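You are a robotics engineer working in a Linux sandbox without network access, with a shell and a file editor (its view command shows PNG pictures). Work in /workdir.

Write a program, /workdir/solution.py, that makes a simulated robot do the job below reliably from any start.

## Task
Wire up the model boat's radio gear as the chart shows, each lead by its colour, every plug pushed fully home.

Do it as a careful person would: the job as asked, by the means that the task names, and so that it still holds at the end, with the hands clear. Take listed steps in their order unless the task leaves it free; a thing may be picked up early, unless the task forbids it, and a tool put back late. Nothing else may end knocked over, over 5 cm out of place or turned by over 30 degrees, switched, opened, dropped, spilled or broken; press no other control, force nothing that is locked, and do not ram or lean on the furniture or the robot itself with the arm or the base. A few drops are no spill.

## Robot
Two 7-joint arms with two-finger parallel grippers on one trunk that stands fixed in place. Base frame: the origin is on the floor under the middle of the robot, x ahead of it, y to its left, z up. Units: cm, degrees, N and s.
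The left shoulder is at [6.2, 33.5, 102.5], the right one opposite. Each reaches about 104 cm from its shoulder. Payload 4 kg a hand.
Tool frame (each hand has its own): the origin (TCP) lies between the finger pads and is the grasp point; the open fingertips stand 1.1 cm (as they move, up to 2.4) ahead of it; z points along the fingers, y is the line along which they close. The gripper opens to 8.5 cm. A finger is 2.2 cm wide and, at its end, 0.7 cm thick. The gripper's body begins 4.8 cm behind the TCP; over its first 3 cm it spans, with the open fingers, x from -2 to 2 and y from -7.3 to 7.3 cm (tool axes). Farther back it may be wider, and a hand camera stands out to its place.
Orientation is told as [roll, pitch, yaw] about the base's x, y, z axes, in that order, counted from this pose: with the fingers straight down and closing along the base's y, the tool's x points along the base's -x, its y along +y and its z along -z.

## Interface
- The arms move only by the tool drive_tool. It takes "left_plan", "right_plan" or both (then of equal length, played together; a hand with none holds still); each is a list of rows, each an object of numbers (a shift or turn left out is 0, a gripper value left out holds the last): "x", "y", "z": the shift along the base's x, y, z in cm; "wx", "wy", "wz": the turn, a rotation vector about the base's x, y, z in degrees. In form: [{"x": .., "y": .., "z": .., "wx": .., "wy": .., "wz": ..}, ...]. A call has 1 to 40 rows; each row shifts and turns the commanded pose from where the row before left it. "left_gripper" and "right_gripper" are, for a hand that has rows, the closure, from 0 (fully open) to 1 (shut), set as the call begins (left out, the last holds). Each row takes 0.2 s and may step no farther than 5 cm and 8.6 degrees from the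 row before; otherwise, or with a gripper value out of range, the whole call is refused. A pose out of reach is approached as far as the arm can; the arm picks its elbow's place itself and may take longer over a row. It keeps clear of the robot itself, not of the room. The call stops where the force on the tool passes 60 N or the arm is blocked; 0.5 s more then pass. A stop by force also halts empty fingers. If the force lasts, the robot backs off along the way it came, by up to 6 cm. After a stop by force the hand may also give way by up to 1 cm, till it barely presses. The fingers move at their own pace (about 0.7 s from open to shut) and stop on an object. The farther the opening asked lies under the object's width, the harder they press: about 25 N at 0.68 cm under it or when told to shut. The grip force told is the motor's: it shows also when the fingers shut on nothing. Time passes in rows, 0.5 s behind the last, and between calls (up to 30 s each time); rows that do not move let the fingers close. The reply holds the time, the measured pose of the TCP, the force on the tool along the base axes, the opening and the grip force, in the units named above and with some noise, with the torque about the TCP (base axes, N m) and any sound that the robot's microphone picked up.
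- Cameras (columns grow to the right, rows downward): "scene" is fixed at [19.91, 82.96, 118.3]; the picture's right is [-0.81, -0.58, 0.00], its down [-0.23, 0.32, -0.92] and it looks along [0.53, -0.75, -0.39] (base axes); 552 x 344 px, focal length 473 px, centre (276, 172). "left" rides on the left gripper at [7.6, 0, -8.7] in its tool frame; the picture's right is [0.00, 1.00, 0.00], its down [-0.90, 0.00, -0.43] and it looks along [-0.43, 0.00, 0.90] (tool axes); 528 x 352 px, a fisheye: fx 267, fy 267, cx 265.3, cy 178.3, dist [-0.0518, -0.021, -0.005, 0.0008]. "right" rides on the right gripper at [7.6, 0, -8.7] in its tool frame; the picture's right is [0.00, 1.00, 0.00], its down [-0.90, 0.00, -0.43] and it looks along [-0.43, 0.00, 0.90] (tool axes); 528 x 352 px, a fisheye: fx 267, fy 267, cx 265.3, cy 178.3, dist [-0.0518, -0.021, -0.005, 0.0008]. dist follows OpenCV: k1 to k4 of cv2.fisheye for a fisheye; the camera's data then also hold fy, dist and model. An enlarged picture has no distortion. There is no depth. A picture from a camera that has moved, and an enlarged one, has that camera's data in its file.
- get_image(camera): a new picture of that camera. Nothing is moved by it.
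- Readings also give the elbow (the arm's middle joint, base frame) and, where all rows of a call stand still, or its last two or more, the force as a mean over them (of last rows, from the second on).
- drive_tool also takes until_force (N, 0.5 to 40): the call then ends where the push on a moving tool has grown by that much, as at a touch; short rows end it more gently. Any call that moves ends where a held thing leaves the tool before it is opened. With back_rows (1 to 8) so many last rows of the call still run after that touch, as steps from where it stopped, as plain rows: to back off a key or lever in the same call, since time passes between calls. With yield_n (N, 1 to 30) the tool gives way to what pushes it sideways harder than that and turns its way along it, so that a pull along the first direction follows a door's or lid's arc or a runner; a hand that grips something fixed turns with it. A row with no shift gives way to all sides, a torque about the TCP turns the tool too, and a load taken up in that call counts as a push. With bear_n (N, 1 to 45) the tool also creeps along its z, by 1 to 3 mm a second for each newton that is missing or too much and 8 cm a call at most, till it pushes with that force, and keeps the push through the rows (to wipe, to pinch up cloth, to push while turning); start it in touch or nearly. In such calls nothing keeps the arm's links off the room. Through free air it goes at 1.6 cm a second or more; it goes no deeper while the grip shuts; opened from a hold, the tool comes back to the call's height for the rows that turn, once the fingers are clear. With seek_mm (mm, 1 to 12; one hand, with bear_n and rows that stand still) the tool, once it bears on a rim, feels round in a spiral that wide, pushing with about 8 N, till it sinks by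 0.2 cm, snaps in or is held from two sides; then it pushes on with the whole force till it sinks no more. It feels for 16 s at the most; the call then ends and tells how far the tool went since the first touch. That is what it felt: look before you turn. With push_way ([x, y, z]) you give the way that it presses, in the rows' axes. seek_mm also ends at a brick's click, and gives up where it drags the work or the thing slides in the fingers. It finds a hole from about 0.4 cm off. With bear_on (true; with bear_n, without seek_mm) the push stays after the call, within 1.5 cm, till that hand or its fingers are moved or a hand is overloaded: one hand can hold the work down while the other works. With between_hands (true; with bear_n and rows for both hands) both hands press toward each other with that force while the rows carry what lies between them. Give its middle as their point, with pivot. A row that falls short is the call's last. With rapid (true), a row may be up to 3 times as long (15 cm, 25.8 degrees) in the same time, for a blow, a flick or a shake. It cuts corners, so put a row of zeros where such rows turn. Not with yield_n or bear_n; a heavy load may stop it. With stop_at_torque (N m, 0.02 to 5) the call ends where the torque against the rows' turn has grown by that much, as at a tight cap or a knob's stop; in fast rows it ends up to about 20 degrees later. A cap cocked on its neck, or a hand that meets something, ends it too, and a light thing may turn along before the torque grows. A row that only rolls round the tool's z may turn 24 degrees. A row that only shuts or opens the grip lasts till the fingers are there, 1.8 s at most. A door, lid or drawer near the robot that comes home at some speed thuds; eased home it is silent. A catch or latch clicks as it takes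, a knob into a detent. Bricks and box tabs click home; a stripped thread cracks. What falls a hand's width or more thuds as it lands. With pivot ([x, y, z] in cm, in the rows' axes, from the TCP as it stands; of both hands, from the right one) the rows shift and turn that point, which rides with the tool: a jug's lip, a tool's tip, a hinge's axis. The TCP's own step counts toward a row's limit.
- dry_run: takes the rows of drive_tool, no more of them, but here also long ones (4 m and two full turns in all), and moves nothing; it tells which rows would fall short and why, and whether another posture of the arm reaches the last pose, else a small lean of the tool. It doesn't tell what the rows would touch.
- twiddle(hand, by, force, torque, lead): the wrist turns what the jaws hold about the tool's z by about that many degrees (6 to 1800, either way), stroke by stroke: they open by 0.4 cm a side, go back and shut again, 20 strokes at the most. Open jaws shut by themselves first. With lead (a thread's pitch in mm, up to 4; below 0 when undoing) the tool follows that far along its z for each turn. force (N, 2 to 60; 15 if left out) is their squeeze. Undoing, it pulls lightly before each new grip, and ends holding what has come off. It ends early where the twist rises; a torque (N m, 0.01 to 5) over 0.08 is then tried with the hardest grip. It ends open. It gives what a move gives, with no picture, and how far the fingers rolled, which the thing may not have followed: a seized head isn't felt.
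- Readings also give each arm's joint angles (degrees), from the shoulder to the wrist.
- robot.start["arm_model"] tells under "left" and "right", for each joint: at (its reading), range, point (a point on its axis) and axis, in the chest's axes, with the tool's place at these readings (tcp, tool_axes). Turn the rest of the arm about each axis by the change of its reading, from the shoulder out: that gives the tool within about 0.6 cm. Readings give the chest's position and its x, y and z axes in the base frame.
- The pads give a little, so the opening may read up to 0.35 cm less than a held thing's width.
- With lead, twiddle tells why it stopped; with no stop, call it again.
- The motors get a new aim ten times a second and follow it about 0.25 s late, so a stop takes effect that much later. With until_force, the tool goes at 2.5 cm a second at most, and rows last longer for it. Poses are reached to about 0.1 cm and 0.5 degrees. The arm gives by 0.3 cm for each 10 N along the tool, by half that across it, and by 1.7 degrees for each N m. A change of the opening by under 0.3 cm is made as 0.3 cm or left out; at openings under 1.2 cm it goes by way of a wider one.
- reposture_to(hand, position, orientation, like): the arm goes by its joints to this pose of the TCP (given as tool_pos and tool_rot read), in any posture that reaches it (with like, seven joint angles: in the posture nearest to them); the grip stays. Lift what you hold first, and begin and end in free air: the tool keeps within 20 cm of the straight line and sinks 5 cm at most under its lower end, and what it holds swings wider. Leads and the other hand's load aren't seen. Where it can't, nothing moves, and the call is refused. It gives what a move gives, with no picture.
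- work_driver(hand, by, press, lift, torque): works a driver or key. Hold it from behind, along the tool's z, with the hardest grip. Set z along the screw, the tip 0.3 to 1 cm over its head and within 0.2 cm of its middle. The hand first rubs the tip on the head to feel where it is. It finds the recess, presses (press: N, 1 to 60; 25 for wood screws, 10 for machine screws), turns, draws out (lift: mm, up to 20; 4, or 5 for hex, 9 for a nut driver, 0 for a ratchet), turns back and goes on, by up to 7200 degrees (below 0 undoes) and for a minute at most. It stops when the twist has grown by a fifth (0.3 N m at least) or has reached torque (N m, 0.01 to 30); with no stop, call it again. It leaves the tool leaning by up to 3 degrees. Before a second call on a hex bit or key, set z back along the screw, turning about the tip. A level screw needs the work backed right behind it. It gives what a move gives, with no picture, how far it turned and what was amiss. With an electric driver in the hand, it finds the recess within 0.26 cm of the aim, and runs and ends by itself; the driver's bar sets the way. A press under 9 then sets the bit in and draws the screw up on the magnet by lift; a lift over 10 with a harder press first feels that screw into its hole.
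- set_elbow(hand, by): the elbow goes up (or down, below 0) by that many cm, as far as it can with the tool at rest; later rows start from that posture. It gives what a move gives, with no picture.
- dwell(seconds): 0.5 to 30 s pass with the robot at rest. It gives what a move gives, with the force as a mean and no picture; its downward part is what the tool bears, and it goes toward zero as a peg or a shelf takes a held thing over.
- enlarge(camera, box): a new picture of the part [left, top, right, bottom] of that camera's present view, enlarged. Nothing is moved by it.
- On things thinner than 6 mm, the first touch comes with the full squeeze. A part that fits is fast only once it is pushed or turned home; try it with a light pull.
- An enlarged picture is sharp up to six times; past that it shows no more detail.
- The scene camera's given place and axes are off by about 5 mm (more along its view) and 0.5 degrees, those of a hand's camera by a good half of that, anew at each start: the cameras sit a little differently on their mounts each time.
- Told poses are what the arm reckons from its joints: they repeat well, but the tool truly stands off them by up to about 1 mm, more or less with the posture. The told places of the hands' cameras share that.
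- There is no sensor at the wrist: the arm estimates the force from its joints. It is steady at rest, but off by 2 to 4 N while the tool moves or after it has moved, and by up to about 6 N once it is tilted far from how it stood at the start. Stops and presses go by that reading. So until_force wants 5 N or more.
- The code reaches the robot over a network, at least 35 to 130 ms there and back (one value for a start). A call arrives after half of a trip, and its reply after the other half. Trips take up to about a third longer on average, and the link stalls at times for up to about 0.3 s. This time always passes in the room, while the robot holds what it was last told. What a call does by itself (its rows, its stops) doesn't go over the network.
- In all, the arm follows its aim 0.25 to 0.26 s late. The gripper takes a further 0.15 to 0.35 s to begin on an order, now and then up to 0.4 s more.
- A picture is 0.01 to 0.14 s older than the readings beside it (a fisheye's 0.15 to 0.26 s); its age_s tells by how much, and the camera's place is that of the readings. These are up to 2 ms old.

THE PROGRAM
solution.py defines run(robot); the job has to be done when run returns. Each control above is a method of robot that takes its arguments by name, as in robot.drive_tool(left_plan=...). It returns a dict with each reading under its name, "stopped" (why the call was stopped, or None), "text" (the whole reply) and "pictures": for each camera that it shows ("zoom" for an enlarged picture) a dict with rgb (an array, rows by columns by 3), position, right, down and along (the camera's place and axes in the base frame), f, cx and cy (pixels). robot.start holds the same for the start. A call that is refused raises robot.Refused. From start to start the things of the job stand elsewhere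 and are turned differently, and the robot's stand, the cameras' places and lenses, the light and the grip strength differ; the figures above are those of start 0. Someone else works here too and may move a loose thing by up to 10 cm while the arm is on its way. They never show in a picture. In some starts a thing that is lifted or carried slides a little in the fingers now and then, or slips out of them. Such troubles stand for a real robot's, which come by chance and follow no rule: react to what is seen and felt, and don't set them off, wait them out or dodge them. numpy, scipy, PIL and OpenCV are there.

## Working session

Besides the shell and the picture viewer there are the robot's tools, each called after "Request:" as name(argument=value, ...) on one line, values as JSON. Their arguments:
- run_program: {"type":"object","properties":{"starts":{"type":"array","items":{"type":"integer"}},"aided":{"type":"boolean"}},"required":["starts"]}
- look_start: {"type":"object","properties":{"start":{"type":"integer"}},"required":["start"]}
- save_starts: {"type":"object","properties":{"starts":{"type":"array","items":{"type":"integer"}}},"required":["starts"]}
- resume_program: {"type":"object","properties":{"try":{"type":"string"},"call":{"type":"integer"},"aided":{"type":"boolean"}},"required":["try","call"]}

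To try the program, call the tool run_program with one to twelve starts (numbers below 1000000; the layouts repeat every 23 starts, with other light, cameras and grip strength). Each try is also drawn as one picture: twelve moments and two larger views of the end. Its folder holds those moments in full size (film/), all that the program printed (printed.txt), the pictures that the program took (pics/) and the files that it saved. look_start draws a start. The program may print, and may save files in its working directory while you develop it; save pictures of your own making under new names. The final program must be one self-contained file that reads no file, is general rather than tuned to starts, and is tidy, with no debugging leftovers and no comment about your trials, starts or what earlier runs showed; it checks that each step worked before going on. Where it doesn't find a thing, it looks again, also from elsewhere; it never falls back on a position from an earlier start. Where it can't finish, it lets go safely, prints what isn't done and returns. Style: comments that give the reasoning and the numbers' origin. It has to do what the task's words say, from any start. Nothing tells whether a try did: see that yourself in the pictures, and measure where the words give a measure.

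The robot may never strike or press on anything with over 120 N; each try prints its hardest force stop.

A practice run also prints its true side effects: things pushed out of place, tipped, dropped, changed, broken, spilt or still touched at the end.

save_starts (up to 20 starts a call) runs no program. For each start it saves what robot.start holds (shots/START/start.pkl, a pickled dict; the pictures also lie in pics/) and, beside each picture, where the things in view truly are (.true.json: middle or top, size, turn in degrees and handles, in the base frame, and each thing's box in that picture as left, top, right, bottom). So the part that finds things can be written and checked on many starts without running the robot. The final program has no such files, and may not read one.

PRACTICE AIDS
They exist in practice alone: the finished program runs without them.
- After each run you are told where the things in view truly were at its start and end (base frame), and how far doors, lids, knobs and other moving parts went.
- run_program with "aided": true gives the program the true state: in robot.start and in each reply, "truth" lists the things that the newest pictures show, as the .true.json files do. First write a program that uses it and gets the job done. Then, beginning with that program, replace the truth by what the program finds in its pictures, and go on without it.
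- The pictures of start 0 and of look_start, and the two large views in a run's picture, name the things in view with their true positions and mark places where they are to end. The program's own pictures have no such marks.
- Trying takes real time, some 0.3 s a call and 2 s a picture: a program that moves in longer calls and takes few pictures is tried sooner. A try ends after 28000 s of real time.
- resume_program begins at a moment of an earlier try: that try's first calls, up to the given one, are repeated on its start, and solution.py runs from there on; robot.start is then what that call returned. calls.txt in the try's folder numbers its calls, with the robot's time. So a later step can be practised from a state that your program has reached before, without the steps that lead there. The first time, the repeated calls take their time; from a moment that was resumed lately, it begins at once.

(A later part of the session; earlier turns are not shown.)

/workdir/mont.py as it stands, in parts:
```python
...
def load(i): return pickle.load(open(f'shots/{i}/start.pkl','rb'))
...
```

```bash
cd /workdir; cat > lib0.py <<'E'
import numpy as np, cv2, pickle
from scipy.spatial.transform import Rotation as Rot
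R0=np.diag([-1.,1,-1])
def rotm(rpy): return Rot.from_euler('xyz',rpy,degrees=True).as_matrix()@R0
def rpy(R): return Rot.from_matrix(R@R0).as_euler('xyz',degrees=True)
class B:
    def __init__(s,robot):
        s.r=robot; s.st=dict(robot.start); s.n=0
    def up(s,d):
        s.st.update(d); return d
    def pose(s,h): return np.array(s.st[h+'_tool_pos'],float),rotm(s.st[h+'_tool_rot'])
    def rows(s,h,p,R=None,step=4.,turn=7.):
        p0,Ra=s.pose(h)
        d=np.array(p,float)-p0
        w=np.zeros(3) if R is None else Rot.from_matrix(R@Ra.T).as_rotvec(degrees=True)
        n=int(max(1,np.ceil(np.linalg.norm(d)/step),np.ceil(np.linalg.norm(w)/turn)))
        return [dict(zip(['x','y','z','wx','wy','wz'],map(float,np.r_[d,w]/n)))]*n
    def go(s,h,p,R=None,g=None,step=4.,turn=7.,**kw):
        a={h+'_plan':s.rows(h,p,R,step,turn)}
        if g is not None: a[h+'_gripper']=g
        d=s.up(s.r.drive_tool(**a,**kw))
        print(h,'go',np.round(p,2),'->',d[h+'_tool_pos'],d[h+'_tool_rot'],'F',d[h+'_force'],'gap',d[h+'_finger_gap'],d[h+'_finger_force'],d['stopped'],'J',d[h+'_joint angles'],'t',d['clock'])
        return d
    def grip(s,h,g,n=1):
        d=s.up(s.r.drive_tool(**{h+'_plan':[{}]*n,h+'_gripper':g}))
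        print(h,'grip',d[h+'_finger_gap'],d[h+'_finger_force'],d[h+'_force'],d['stopped'])
        return d
    def pic(s,c,box=None,name=None):
        d=s.r.get_image(camera=c) if box is None else s.r.enlarge(camera=c,box=[int(v) for v in box])
        p=d['pictures'][c if box is None else 'zoom']
        p=dict(p); p['state']={k:v for k,v in s.st.items() if k not in('pictures','text','arm_model')}
        pickle.dump(p,open(f'p{s.n:03d}_{name or c}.pkl','wb')); s.n+=1
        return p
E
cat > e1.py <<'E'
def run(robot):
    import time
    b=B(robot)
    print([k for k in dir(robot) if not k.startswith('_')])
    print(robot.start.get('truth'))
    t=time.time()
    p=b.pic('scene',[60,30,280,220]); print({k:v for k,v in p.items() if k not in('rgb','state')},p['rgb'].shape,time.time()-t)
    d=b.go('left',[58,33,100],rotm([0,10,0]),g=0.0); print(d['text'],d.keys(),list(d['pictures']),time.time()-t)
    b.pic('left')
    p=b.pic('left',[165,130,365,263]); print({k:v for k,v in p.items() if k not in('rgb','state')},p['rgb'].shape,time.time()-t)
    b.go('left',[70,34,86],rotm([0,0,0]))
    b.pic('left')
    b.pic('left',[205,140,325,220])
    b.go('right',[55,0,95],rotm([70,0,0]))
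    b.pic('right')
    b.pic('scene')
    b.pic('scene',[120,60,340,280])
    print(robot.dry_run(left_plan=[dict(x=8,z=-11)])['text'])
    print(robot.dry_run(left_plan=[dict(x=8,z=-11,wy=20)])['text'])
    print(robot.dry_run(left_plan=[dict(x=-10,z=-5,wy=-90)])['text'])
    print(robot.dry_run(left_plan=[dict(x=0,z=0,wz=180)])['text'])
E
cat lib0.py e1.py > solution.py
```

```text
(no output)
```

Request:
run_program(starts=[0], aided=true)

```text
start 0: the program ran to its end; ended at 8 s after 15 calls; force stops 0; side effects: none; picture: runs/003_start0/film.png
truly, at the start (base frame, cm): red lead middle [84.5, 35.9, 74.2]; red plug middle [75.3, 37.2, 74.6], turned -81.0 degrees; red plug middle [76.2, 31.7, 74.6], turned -81.0 degrees; orange lead middle [81.6, 45.1, 74.2]; orange plug middle [72.5, 47.4, 74.6], turned -87.0 degrees; orange plug middle [72.8, 41.8, 74.6], turned -87.0 degrees; blue lead middle [85.1, 23.4, 74.2]; blue plug middle [76.0, 26.9, 74.6], turned -75.0 degrees; blue plug middle [77.4, 21.6, 74.6], turned -75.0 degrees; yellow lead middle [87.5, -5.6, 74.2]; yellow plug middle [79.5, -2.0, 74.6], turned -63.0 degrees; yellow plug middle [82.0, -6.9, 74.6], turned -63.0 degrees; green lead middle [82.8, -16.4, 74.2]; green plug middle [73.2, -16.1, 74.6], turned -75.0 degrees; green plug middle [74.7, -21.4, 74.6], turned -75.0 degrees; white lead middle [84.9, 12.0, 74.2]
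truly, at the end (base frame, cm): red lead middle [84.5, 35.9, 74.2]; red plug middle [75.3, 37.2, 74.6], turned -81.0 degrees; red plug middle [76.2, 31.7, 74.6], turned -81.0 degrees; orange lead middle [81.6, 45.1, 74.2]; orange plug middle [72.5, 47.4, 74.6], turned -87.0 degrees; orange plug middle [72.8, 41.8, 74.6], turned -87.0 degrees; blue lead middle [85.1, 23.4, 74.2]; blue plug middle [76.0, 26.9, 74.6], turned -75.0 degrees; blue plug middle [77.4, 21.6, 74.6], turned -75.0 degrees; yellow lead middle [87.5, -5.6, 74.2]; yellow plug middle [79.5, -2.0, 74.6], turned -63.0 degrees; yellow plug middle [82.0, -6.9, 74.6], turned -63.0 degrees; green lead middle [82.8, -16.4, 74.2]; green plug middle [73.2, -16.1, 74.6], turned -75.0 degrees; green plug middle [74.7, -21.4, 74.6], turned -75.0 degrees; white lead middle [84.9, 12.0, 74.2]
.393 ]), 'f': 855.6, 'cx': 467.9, 'cy': 257.1, 'age_s': 0.021} (344, 552, 3) 0.642707109451294
left go [ 58  33 100] -> [57.97, 33.07, 100.01] [0.2, 10.3, 0.2] F [0.5, 1.4, -1.3] gap 8.5 0.0 None J [17.3, 41.7, 38.2, 60.8, -21.4, 94.6, -164.7] t 1.8
clock: 1.8
left_tool_pos: [57.97, 33.07, 100.01]
left_tool_rot: [0.2, 10.3, 0.2]
left_force: [0.5, 1.4, -1.3]
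left_wrist_torque: [-0.3, 0.26, -0.07]
left_finger_gap: 8.5
left_finger_force: 0.0
left_joint angles: [17.3, 41.7, 38.2, 60.8, -21.4, 94.6, -164.7]
left_elbow: [33.2, 25.19, 133.6]
right_tool_pos: [37.28, -4.78, 108.97]
right_tool_rot: [0.0, -0.1, 0.0]
right_force: [-0.4, 0.1, 0.1]
right_wrist_torque: [-0.05, -0.36, -0.19]
right_finger_gap: 8.5
right_finger_force: 0.1
right_joint angles: [34.8, 15.4, -9.7, 80.7, 2.6, 84.1, 135.6]
right_elbow: [15.4, -27.08, 143.09]
left joints allow a turn about the tool's z of: [360.0, -20.0]
chest position: [-0.0, 0.02, 102.49]
chest axes: [[1.0, 0.0, 0.0001], [0.0, 1.0, 0.0], [-0.0001, 0.0, 1.0]] dict_keys(['stopped', 'text', 'clock', 'left_tool_pos', 'left_tool_rot', 'left_force', 'left_wrist_torque', 'left_finger_gap', 'left_finger_force', 'left_joint angles', 'left_elbow', 'right_tool_pos', 'right_tool_rot', 'right_force', 'right_wrist_torque', 'right_finger_gap', 'right_finger_force', 'right_joint angles', 'right_elbow', "left joints allow a turn about the tool's z of", 'chest position', 'chest axes', 'truth', 'pictures']) [] 1.188610315322876
{'position': array([ 52.13,  32.96, 109.93]), 'right': array([-0.0012,  1.    ,  0.0016]), 'down': array([9.649e-01, 8.000e-04, 2.627e-01]), 'along': array([ 0.2627,  0.0018, -0.9649]), 'f': 636.0, 'cx': 264.7, 'cy': 213.9, 'age_s': 0.23} (528, 528, 3) 3.2251594066619873
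left go [70 34 86] -> [70.07, 34.03, 86.04] [0.0, -0.3, -0.1] F [-1.0, -1.4, -1.4] gap 8.5 0.1 None J [12.5, 56.7, 34.9, 55.4, -29.7, 75.1, -163.3] t 3.7
right go [55  0 95] -> [55.02, -0.03, 95.01] [70.0, 0.3, 0.2] F [-1.0, 0.8, 1.9] gap 8.5 0.0 None J [-32.2, 76.1, -75.7, 95.3, 1.0, 29.6, 175.2] t 7.2
every row is in reach
left hand would fall short: row 1 (row 1: joint 7 at its end (1 is at the shoulder); short by 7.1 cm and 11.0 degrees; no clear posture reaches the last pose from here; it does with the tool turned by [0.0, -30.0, 0.0] degrees about the base axes)
every row is in reach
left hand would fall short: row 1 (row 1: joint 7 at its end (1 is at the shoulder); short by 0.0 cm and 151.0 degrees; another posture of the arm reaches the last pose)
```

```bash
cd /workdir; ls -R runs/003_start0 | head -60; cat runs/003_start0/calls.txt; head -c 3000 runs/003_start0/printed.txt
```

```text
runs/003_start0:
calls.txt
film
film.png
p000_scene.pkl
p001_left.pkl
p002_left.pkl
p003_left.pkl
p004_left.pkl
p005_right.pkl
p006_scene.pkl
p007_scene.pkl
pics
printed.txt
solution.py

runs/003_start0/film:
00_0s.png
01_0s.png
02_7s.png
03_7s.png
04_7s.png
05_7s.png
06_7s.png
07_7s.png
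08_7s.png
09_7s.png
10_8s.png
11_8s.png

runs/003_start0/pics:
000_left.json
000_left.png
000_right.json
000_right.png
000_scene.json
000_scene.png
001_zoom.json
001_zoom.png
003_left.json
003_left.png
004_zoom.json
004_zoom.png
006_left.json
006_left.png
007_zoom.json
007_zoom.png
010_right.json
010_right.png
011_scene.json
011_scene.png
012_zoom.json
012_zoom.png
1 0.1 s enlarge
2 1.8 s drive_tool
3 1.9 s get_image
4 2.0 s enlarge
5 3.7 s drive_tool
6 3.8 s get_image
7 4.0 s enlarge
8 7.2 s drive_tool
9 7.3 s get_image
10 7.5 s get_image
11 7.6 s enlarge
12 7.7 s dry_run
13 7.9 s dry_run
14 8.0 s dry_run
15 8.1 s dry_run
['Refused', 'start']
[{'name': 'red lead', 'centre': [84.5, 35.9, 74.2], 'corners': [[78.2, 32.1, 74.6], [89.3, 34.2, 74.2], [88.4, 39.5, 74.2], [77.3, 37.5, 74.6]], 'top_z': 74.6}, {'name': 'red plug', 'centre': [75.3, 37.2, 74.6], 'size': [1.3, 1.3, 4.6], 'yaw': -81.0, 'tilt': 90, 'foot_top_z': [74.0, 75.3]}, {'name': 'red plug', 'centre': [76.2, 31.7, 74.6], 'size': [1.3, 1.3, 4.6], 'yaw': -81.0, 'tilt': 90, 'foot_top_z': [74.0, 75.3]}, {'name': 'orange lead', 'centre': [81.6, 45.1, 74.2], 'corners': [[74.9, 42.0, 74.6], [86.0, 42.7, 74.2], [85.4, 48.3, 74.2], [74.6, 47.5, 74.6]], 'top_z': 74.6}, {'name': 'orange plug', 'centre': [72.5, 47.4, 74.6], 'size': [1.3, 1.3, 4.6], 'yaw': -87.0, 'tilt': 90, 'foot_top_z': [74.0, 75.3]}, {'name': 'orange plug', 'centre': [72.8, 41.8, 74.6], 'size': [1.3, 1.3, 4.6], 'yaw': -87.0, 'tilt': 90, 'foot_top_z': [74.0, 75.3]}, {'name': 'blue lead', 'centre': [85.1, 23.4, 74.2], 'corners': [[88.4, 18.6, 74.2], [89.6, 23.5, 74.2], [78.0, 27.4, 74.6], [79.4, 22.1, 74.6]], 'top_z': 74.6}, {'name': 'blue plug', 'centre': [76.0, 26.9, 74.6], 'size': [1.3, 1.3, 4.6], 'yaw': -75.0, 'tilt': 90, 'foot_top_z': [73.9, 75.3]}, {'name':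 'blue plug', 'centre': [77.4, 21.6, 74.6], 'size': [1.3, 1.3, 4.6], 'yaw': -75.0, 'tilt': 90, 'foot_top_z': [74.0, 75.3]}, {'name': 'yellow lead', 'centre': [87.5, -5.6, 74.2], 'corners': [[87.6, -11.7, 74.2], [90.3, -10.0, 74.2], [86.4, -0.5, 74.2], [81.5, -0.9, 74.6]], 'top_z': 74.6}, {'name': 'yellow plug', 'centre': [79.5, -2.0, 74.6], 'size': [1.3, 1.3, 5.0], 'yaw': -63.0, 'tilt': 90, 'foot_top_z': [74.0, 75.3]}, {'name': 'yellow plug', 'centre': [82.0, -6.9, 74.6], 'size': [1.3, 1.3, 5.0], 'yaw': -63.0, 'tilt': 90, 'foot_top_z': [74.0, 75.3]}, {'name': 'green lead', 'centre': [82.8, -16.4, 74.2], 'corners': [[76.9, -20.9, 74.6], [87.8, -17.6, 74.2], [86.8, -13.1, 74.2], [75.5, -15.5, 74.6]], 'top_z': 74.6}, {'name': 'green plug', 'centre': [73.2, -16.1, 74.6], 'size': [1.3, 1.3, 5.0], 'yaw': -75.0, 'tilt': 90, 'foot_top_z': [74.0, 75.3]}, {'name': 'green plug', 'centre': [74.7, -21.4, 74.6], 'size': [1.3, 1.3, 5.0], 'yaw': -75.0, 'tilt': 90, 'foot_top_z': [74.0, 75.3]}, {'name': 'white lead', 'centre': [84.9, 12.0, 74.2], 'corners': [[88.6, 7.9, 74.2], [89.8, 12.8, 74.2], [77.5, 15.0, 74.6], [79.2, 9.8, 74.6]], 'top_z': 74.6}]
{'position': array([ 19.91,  82.96, 118.3 ]), 'right': array([-0.8139, -0.581 ,  0.    ]), 'down': array([-0.2283,  0.3198, -0.9196]), 'along': array([ 0.5343, -0.7484, -0.393 ]), 'f': 855.6, 'cx': 467.9, 'cy': 257.1, 'age_s': 0.021} (344, 552, 3) 0.642707109451294
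left go [ 58  33 100] -> [57.97, 33.07, 100.01] [0.2, 10.3, 0.2] F [0.5, 1.4, -1.3] gap 8.5 0.0 None J [17.3, 41.7, 38.2, 60.8, -21.4, 94.6, -164.7] t 1.8
clock: 1.8
left_tool_pos: [57.97, 33.07, 100.01]
left_tool_rot: [0.2, 10.3, 0.2]
left_force: [0.5, 1.4, -1.3]
left_wrist_torque: [-0.3, 0.26, -0.07]
left_finger_gap: 8.5
left_finger_force: 0.0
left_joint angles: [17.3, 41.7, 38.2, 60.8, -21.4, 94.6, -
```

View /workdir/runs/003_start0/film.png

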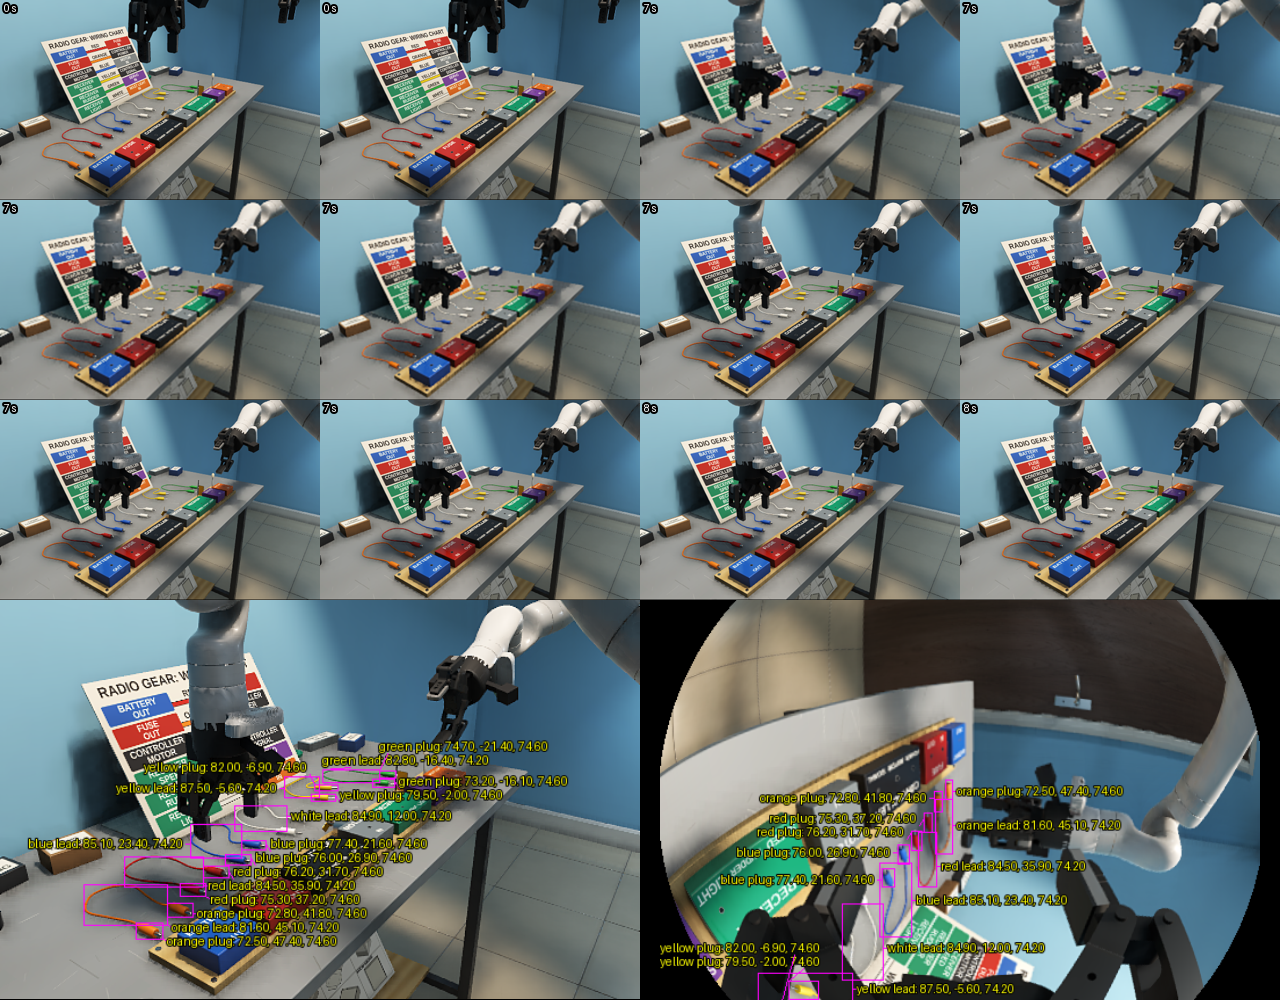

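```bash
cd /workdir; cat > mm.py <<'E'
import sys,cv2,numpy as np,glob
# montage: mm.py out cols height files...
out,cols,H=sys.argv[1],int(sys.argv[2]),int(sys.argv[3])
ims=[]
for f in sys.argv[4:]:
    im=cv2.imread(f); s=H/im.shape[0]
    im=cv2.resize(im,None,fx=s,fy=s,interpolation=cv2.INTER_CUBIC if s>1 else cv2.INTER_AREA)
    cv2.putText(im,f.split('/')[-1][:-4],(3,14),0,0.5,(0,255,255),1)
    ims.append(im)
rows=[np.hstack(ims[i:i+cols]) for i in range(0,len(ims),cols)]
W=max(r.shape[1] for r in rows)
cv2.imwrite(out,np.vstack([np.pad(r,((0,0),(0,W-r.shape[1]),(0,0))) for r in rows]))
E
P=runs/003_start0/pics; python3 mm.py v/a.png 3 500 $P/003_left.png $P/004_zoom.png $P/007_zoom.png $P/006_left.png $P/012_zoom.png $P/001_zoom.png; cat $P/004_zoom.json $P/007_zoom.json $P/012_zoom.json; python3 -c "
import cv2,glob
for f in sorted(glob.glob('runs/003_start0/pics/*zoom.png')): print(f,cv2.imread(f).shape)"
```

```text
{"position": [52.13, 32.96, 109.93], "right": [-0.0012, 1.0, 0.0016], "down": [0.9649, 0.0008, 0.2627], "along": [0.2627, 0.0018, -0.9649], "f": 636.0, "cx": 264.7, "cy": 213.9, "age_s": 0.23}{"position": [62.52, 33.99, 94.74], "right": [0.0032, 1.0, -0.0022], "down": [0.9009, -0.0019, 0.434], "along": [0.434, -0.0034, -0.9009], "f": 1140.3, "cx": 265.4, "cy": 256.4, "age_s": 0.218}{"position": [19.91, 82.96, 118.3], "right": [-0.8139, -0.581, 0.0], "down": [-0.2283, 0.3198, -0.9196], "along": [0.5343, -0.7484, -0.393], "f": 738.9, "cx": 347.9, "cy": 175.1, "age_s": 0.04}runs/003_start0/pics/001_zoom.png (344, 552, 3)
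runs/003_start0/pics/004_zoom.png (528, 528, 3)
runs/003_start0/pics/007_zoom.png (528, 528, 3)
runs/003_start0/pics/012_zoom.png (344, 552, 3)
```

View /workdir/v/a.png

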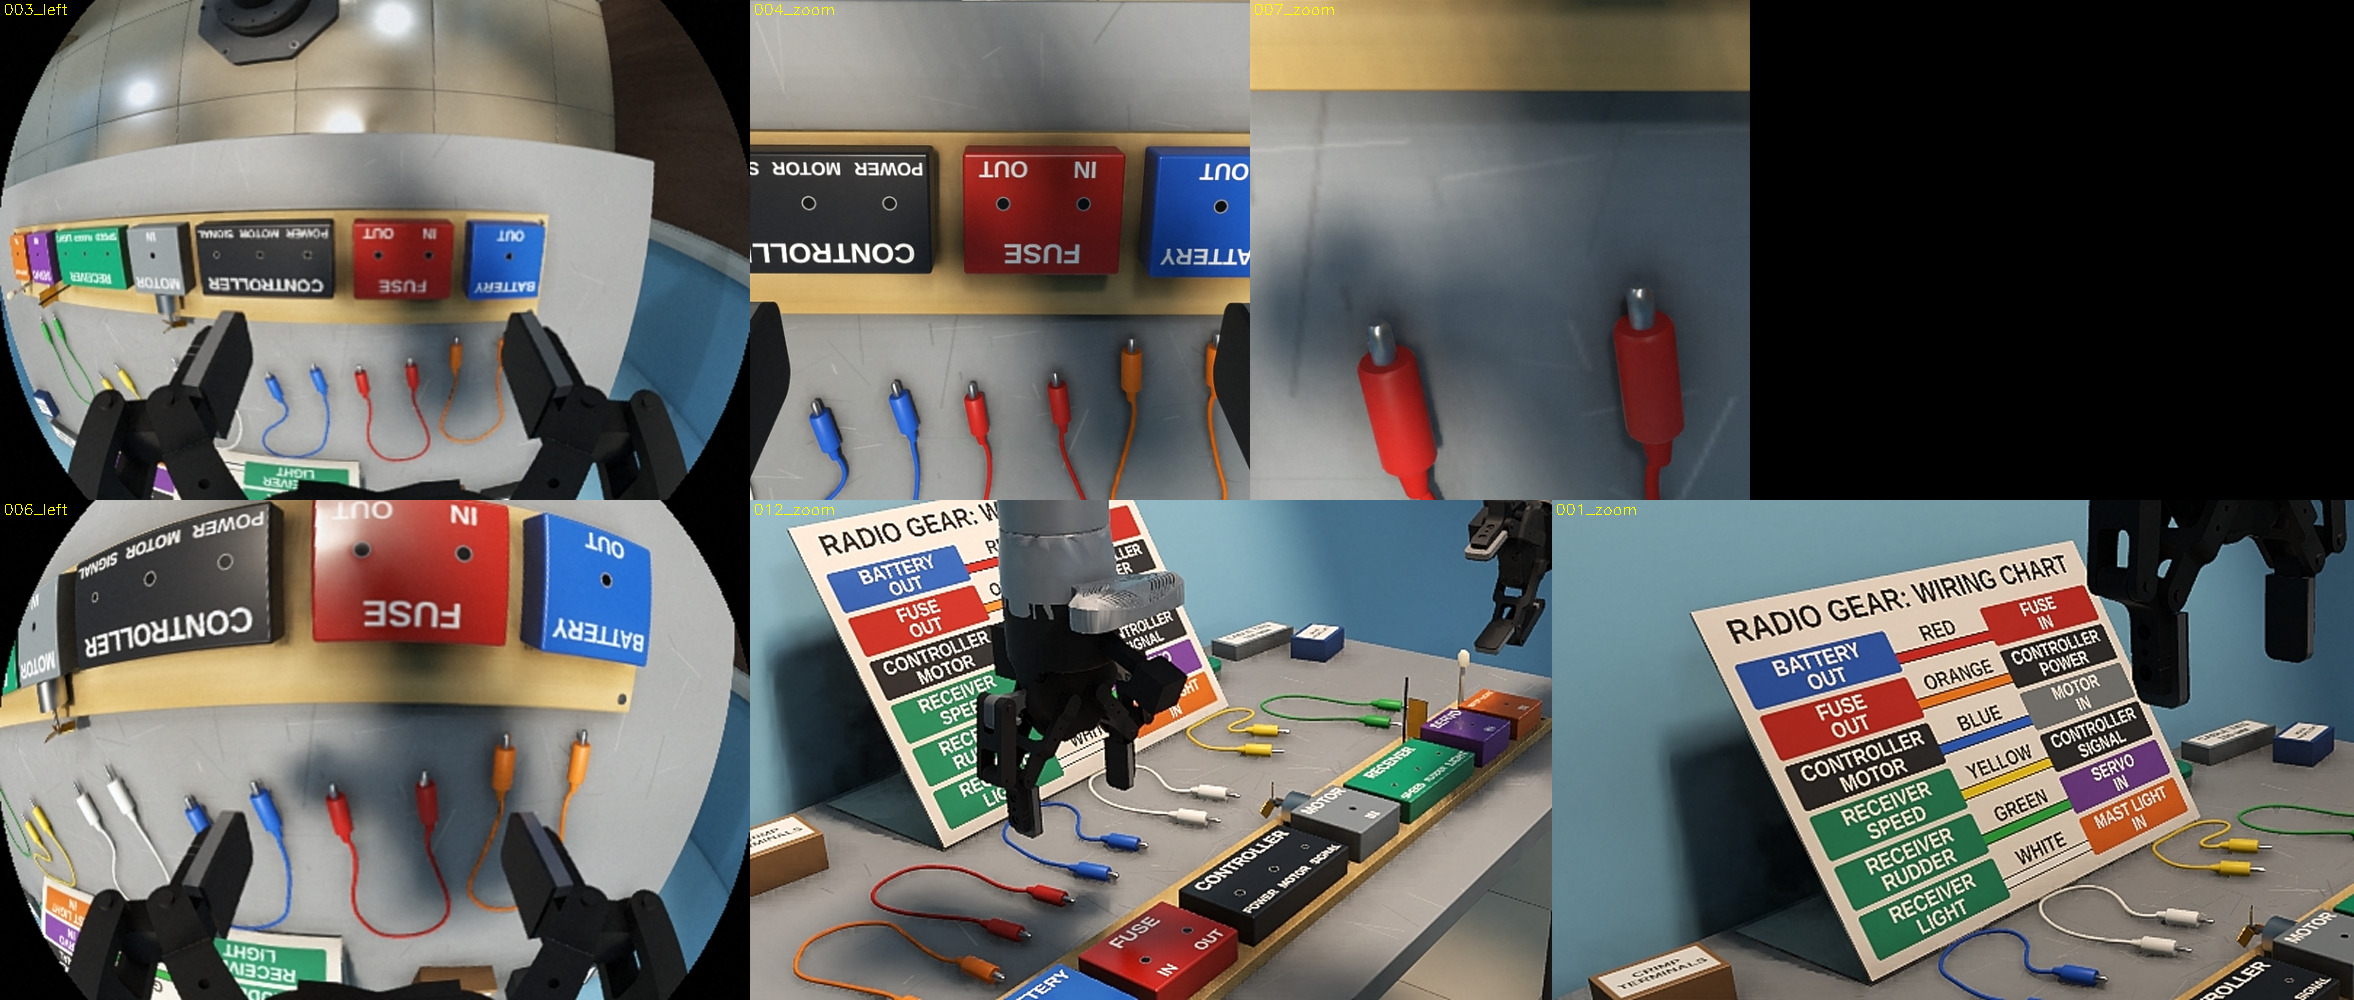

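```bash
cd /workdir; cat > cam0.py <<'E'
import numpy as np, cv2, pickle
class Cam:
    def __init__(s,p):
        s.rgb=p['rgb']; s.o=np.array(p['position'],float)
        M=np.array([p['right'],p['down'],p['along']],float).T
        u,_,vt=np.linalg.svd(M); s.R=u@vt
        s.f=p['f']; s.fy=p.get('fy',p['f']); s.c=np.array([p['cx'],p['cy']]); s.k=np.array(p['dist']) if p.get('model')=='fisheye' else None
    def proj(s,P):
        q=(np.asarray(P,float)-s.o)@s.R
        if s.k is None: return q[...,:2]/q[...,2:]*[s.f,s.fy]+s.c
        r=np.linalg.norm(q[...,:2],axis=-1,keepdims=True); th=np.arctan2(r,q[...,2:]); t2=th*th
        td=th*(1+t2*(s.k[0]+t2*(s.k[1]+t2*(s.k[2]+t2*s.k[3]))))
        return q[...,:2]/np.maximum(r,1e-9)*td*[s.f,s.fy]+s.c
    def ray(s,uv):
        m=(np.asarray(uv,float)-s.c)/[s.f,s.fy]
        if s.k is None: d=np.concatenate([m,np.ones(m.shape[:-1]+(1,))],-1)
        else:
            td=np.linalg.norm(m,axis=-1,keepdims=True); th=td.copy()
            for _ in range(20):
                t2=th*th; th=td/(1+t2*(s.k[0]+t2*(s.k[1]+t2*(s.k[2]+t2*s.k[3]))))
            d=np.concatenate([m/np.maximum(td,1e-9)*np.sin(th),np.cos(th)],-1)
        d=d@s.R.T
        return d/np.linalg.norm(d,axis=-1,keepdims=True)
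    def onz(s,uv,z):
        d=s.ray(uv); return s.o+d*((z-s.o[2])/d[...,2:])
    def ortho(s,x0,x1,y0,y1,z,res):
        # rows: x descending; cols: y descending (as the robot sees it)
        xs=np.arange(x1,x0,-res); ys=np.arange(y1,y0,-res)
        X,Y=np.meshgrid(xs,ys,indexing='ij')
        uv=s.proj(np.dstack([X,Y,np.full_like(X,z)])).astype(np.float32)
        return cv2.remap(s.rgb,uv[...,0]-.5,uv[...,1]-.5,cv2.INTER_LINEAR)
def tri(obs):
    A=np.zeros((3,3)); b=np.zeros(3)
    for c,uv in obs:
        d=c.ray(uv); M=np.eye(3)-np.outer(d,d); A+=M; b+=M@c.o
    P=np.linalg.solve(A,b)
    return P,[np.round(np.linalg.norm(np.cross(P-c.o,c.ray(uv))),3) for c,uv in obs]
def ld(f): return Cam(pickle.load(open(f,'rb')))
E
cat > e2.py <<'E'
def run(robot):
    b=B(robot)
    b.go('left',[58,60,105],rotm([0,0,0]))
    for y in (-20,-5,10):
        b.go('right',[58,y,97],rotm([0,10,0]))
        b.pic('right')
        b.pic('right',[150,60,380,290])
    # side views of the board
    b.go('right',[52,-14,86],rotm([0,-40,0]))
    b.pic('right');b.pic('right',[150,60,380,290])
    b.go('right',[64,-16,88],rotm([0,0,0]))
    b.pic('right');b.pic('right',[150,60,380,290])
    b.go('right',[72,-18,82],rotm([0,0,0]))
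    b.pic('right');b.pic('right',[205,150,325,270])
    b.go('right',[55,-10,100],rotm([0,0,0]))
    b.go('right',[55,-10,100],rotm([80,0,0]))
    b.go('left',[60,20,92],rotm([0,0,0]),g=0.8)
    b.pic('right');b.pic('right',[200,60,430,290])
    b.go('left',[60,20,92],rotm([0,0,-90]),g=0.8)
    b.pic('right');b.pic('right',[200,60,430,290])
    b.pic('left')
    for g in (0.5,0.6,0.7,0.8,0.9,1.0,0.7): b.grip('left',g)
E
cat lib0.py e2.py > solution.py
```

```text
(no output)
```

Request:
run_program(starts=[0])

```text
start 0: the program ran to its end; ended at 38 s after 35 calls; force stops 0; side effects: none; picture: runs/004_start0/film.png
truly, at the start (base frame, cm): red lead middle [84.5, 35.9, 74.2]; red plug middle [75.3, 37.2, 74.6], turned -81.0 degrees; red plug middle [76.2, 31.7, 74.6], turned -81.0 degrees; orange lead middle [81.6, 45.1, 74.2]; orange plug middle [72.5, 47.4, 74.6], turned -87.0 degrees; orange plug middle [72.8, 41.8, 74.6], turned -87.0 degrees; blue lead middle [85.1, 23.4, 74.2]; blue plug middle [76.0, 26.9, 74.6], turned -75.0 degrees; blue plug middle [77.4, 21.6, 74.6], turned -75.0 degrees; yellow lead middle [87.5, -5.6, 74.2]; yellow plug middle [79.5, -2.0, 74.6], turned -63.0 degrees; yellow plug middle [82.0, -6.9, 74.6], turned -63.0 degrees; green lead middle [82.8, -16.4, 74.2]; green plug middle [73.2, -16.1, 74.6], turned -75.0 degrees; green plug middle [74.7, -21.4, 74.6], turned -75.0 degrees; white lead middle [84.9, 12.0, 74.2]
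truly, at the end (base frame, cm): red lead middle [84.5, 35.9, 74.2]; red plug middle [75.3, 37.2, 74.6], turned -81.0 degrees; red plug middle [76.2, 31.7, 74.6], turned -81.0 degrees; orange lead middle [81.6, 45.1, 74.2]; orange plug middle [72.5, 47.4, 74.6], turned -87.0 degrees; orange plug middle [72.8, 41.8, 74.6], turned -87.0 degrees; blue lead middle [85.1, 23.4, 74.2]; blue plug middle [76.0, 26.9, 74.6], turned -75.0 degrees; blue plug middle [77.4, 21.6, 74.6], turned -75.0 degrees; yellow lead middle [87.5, -5.6, 74.2]; yellow plug middle [79.5, -2.0, 74.6], turned -63.0 degrees; yellow plug middle [82.0, -6.9, 74.6], turned -63.0 degrees; green lead middle [82.8, -16.4, 74.2]; green plug middle [73.2, -16.1, 74.6], turned -75.0 degrees; green plug middle [74.7, -21.4, 74.6], turned -75.0 degrees; white lead middle [84.9, 12.0, 74.2]
left go [ 58  60 105] -> [57.98, 60.08, 104.99] [-0.2, 0.1, -0.1] F [0.9, 0.4, -0.7] gap 8.5 0.1 None J [-12.8, 42.9, 39.6, 47.9, -26.0, 96.1, -138.8] t 1.8
right go [ 58 -20  97] -> [57.99, -20.04, 96.99] [0.3, 10.3, 0.1] F [1.3, 1.3, 0.7] gap 8.5 0.1 None J [10.7, 42.1, -3.8, 59.5, -0.1, 88.3, 166.3] t 4.1
right go [58 -5 97] -> [58.04, -4.93, 96.93] [-0.4, 9.9, -0.2] F [-0.7, -1.3, 0.3] gap 8.5 0.0 None J [24.3, 50.9, -5.5, 42.3, 0.0, 95.8, 151.7] t 5.8
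right go [58 10 97] -> [57.98, 5.76, 96.99] [-0.1, 9.7, -0.2] F [0.4, 0.4, -0.1] gap 8.5 0.0 None J [34.0, 69.6, -5.3, 1.3, -0.7, 117.0, 143.3] t 7.6
right go [ 52 -14  86] -> [51.87, -14.0, 86.06] [0.2, -39.6, 0.4] F [0.2, 0.6, -2.3] gap 8.5 0.1 None J [70.9, 37.0, 49.5, 130.3, 26.3, -12.4, 116.7] t 11.5
right go [ 64 -16  88] -> [64.07, -16.0, 88.0] [-0.5, -0.5, 0.1] F [-0.1, -0.3, 0.3] gap 8.5 0.0 None J [10.0, 48.8, -14.1, 63.8, 12.0, 68.4, 156.3] t 14.3
right go [ 72 -18  82] -> [72.05, -18.01, 81.96] [0.0, 0.3, -0.2] F [0.4, -0.5, 1.1] gap 8.5 0.0 None J [8.5, 64.2, -13.6, 41.8, 12.6, 75.3, 162.0] t 15.8
right go [ 55 -10 100] -> [54.93, -10.02, 100.02] [0.0, -0.1, -0.2] F [-1.0, -0.1, -0.1] gap 8.5 0.1 None J [16.4, 34.7, -16.3, 68.0, 9.4, 78.4, 148.0] t 18.9
right go [ 55 -10 100] -> [55.09, -10.01, 99.98] [80.2, -0.3, 0.2] F [-1.1, 0.9, 1.4] gap 8.5 0.0 None J [-46.1, 85.1, -86.4, 94.5, 5.7, 42.0, 175.2] t 22.7
left go [60 20 92] -> [60.02, 20.01, 92.01] [0.2, 0.0, 0.3] F [1.4, 0.2, 0.2] gap 1.68 0.0 None J [35.6, 43.6, 42.7, 74.7, -29.1, 72.5, -172.7] t 25.5
left go [60 20 92] -> [60.05, 20.01, 92.06] [-0.2, 0.0, -90.3] F [-0.7, -0.4, 0.4] gap 1.68 0.1 None J [24.4, 39.9, 20.5, 73.9, -14.0, 68.8, -92.9] t 29.0
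left grip 4.27 0.0 [-0.7, -0.4, 0.4] None
left grip 3.39 0.0 [-0.7, -0.5, 0.4] None
left grip 2.55 0.0 [-0.7, -0.5, 0.5] None
left grip 1.68 0.0 [-0.8, -0.4, 0.5] None
left grip 0.77 0.1 [-0.7, -0.4, 0.5] None
left grip 0.0 20.8 [-0.7, -0.5, 0.5] None
left grip 2.59 0.1 [-0.7, -0.4, 0.5] None
```

```bash
cd /workdir; ls runs/004_start0/pics/*.png runs/004_start0/*.pkl | xargs -n1 basename | tr '\n' ' '; cat > pk.py <<'E'
import sys,pickle,cv2,numpy as np
out,cols,H=sys.argv[1],int(sys.argv[2]),int(sys.argv[3])
ims=[]
for f in sys.argv[4:]:
    im=pickle.load(open(f,'rb'))['rgb'][:,:,::-1].copy(); s=H/im.shape[0]
    im=cv2.resize(im,None,fx=s,fy=s,interpolation=cv2.INTER_CUBIC if s>1 else cv2.INTER_AREA)
    cv2.putText(im,f.split('/')[-1][:-4],(3,14),0,0.5,(0,255,255),1)
    ims.append(im)
rows=[np.hstack(ims[i:i+cols]) for i in range(0,len(ims),cols)]
W=max(r.shape[1] for r in rows)
cv2.imwrite(out,np.vstack([np.pad(r,((0,0),(0,W-r.shape[1]),(0,0))) for r in rows]))
E
R=runs/004_start0; python3 pk.py v/a.png 3 528 $R/p001* $R/p003* $R/p007* $R/p011* $R/p013* $R/p015*;  python3 pk.py v/b.png 2 528 $R/p006* $R/p008* $R/p012* $R/p016*
```

```text
p000_right.pkl p001_right.pkl p002_right.pkl p003_right.pkl p004_right.pkl p005_right.pkl p006_right.pkl p007_right.pkl p008_right.pkl p009_right.pkl p010_right.pkl p011_right.pkl p012_right.pkl p013_right.pkl p014_right.pkl p015_right.pkl p016_left.pkl 000_left.png 000_right.png 000_scene.png 003_right.png 004_zoom.png 007_right.png 008_zoom.png 010_right.png 011_zoom.png 014_right.png 015_zoom.png 017_right.png 018_zoom.png 020_right.png 021_zoom.png 027_right.png 028_zoom.png 030_right.png 031_zoom.png 032_left.png 
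```

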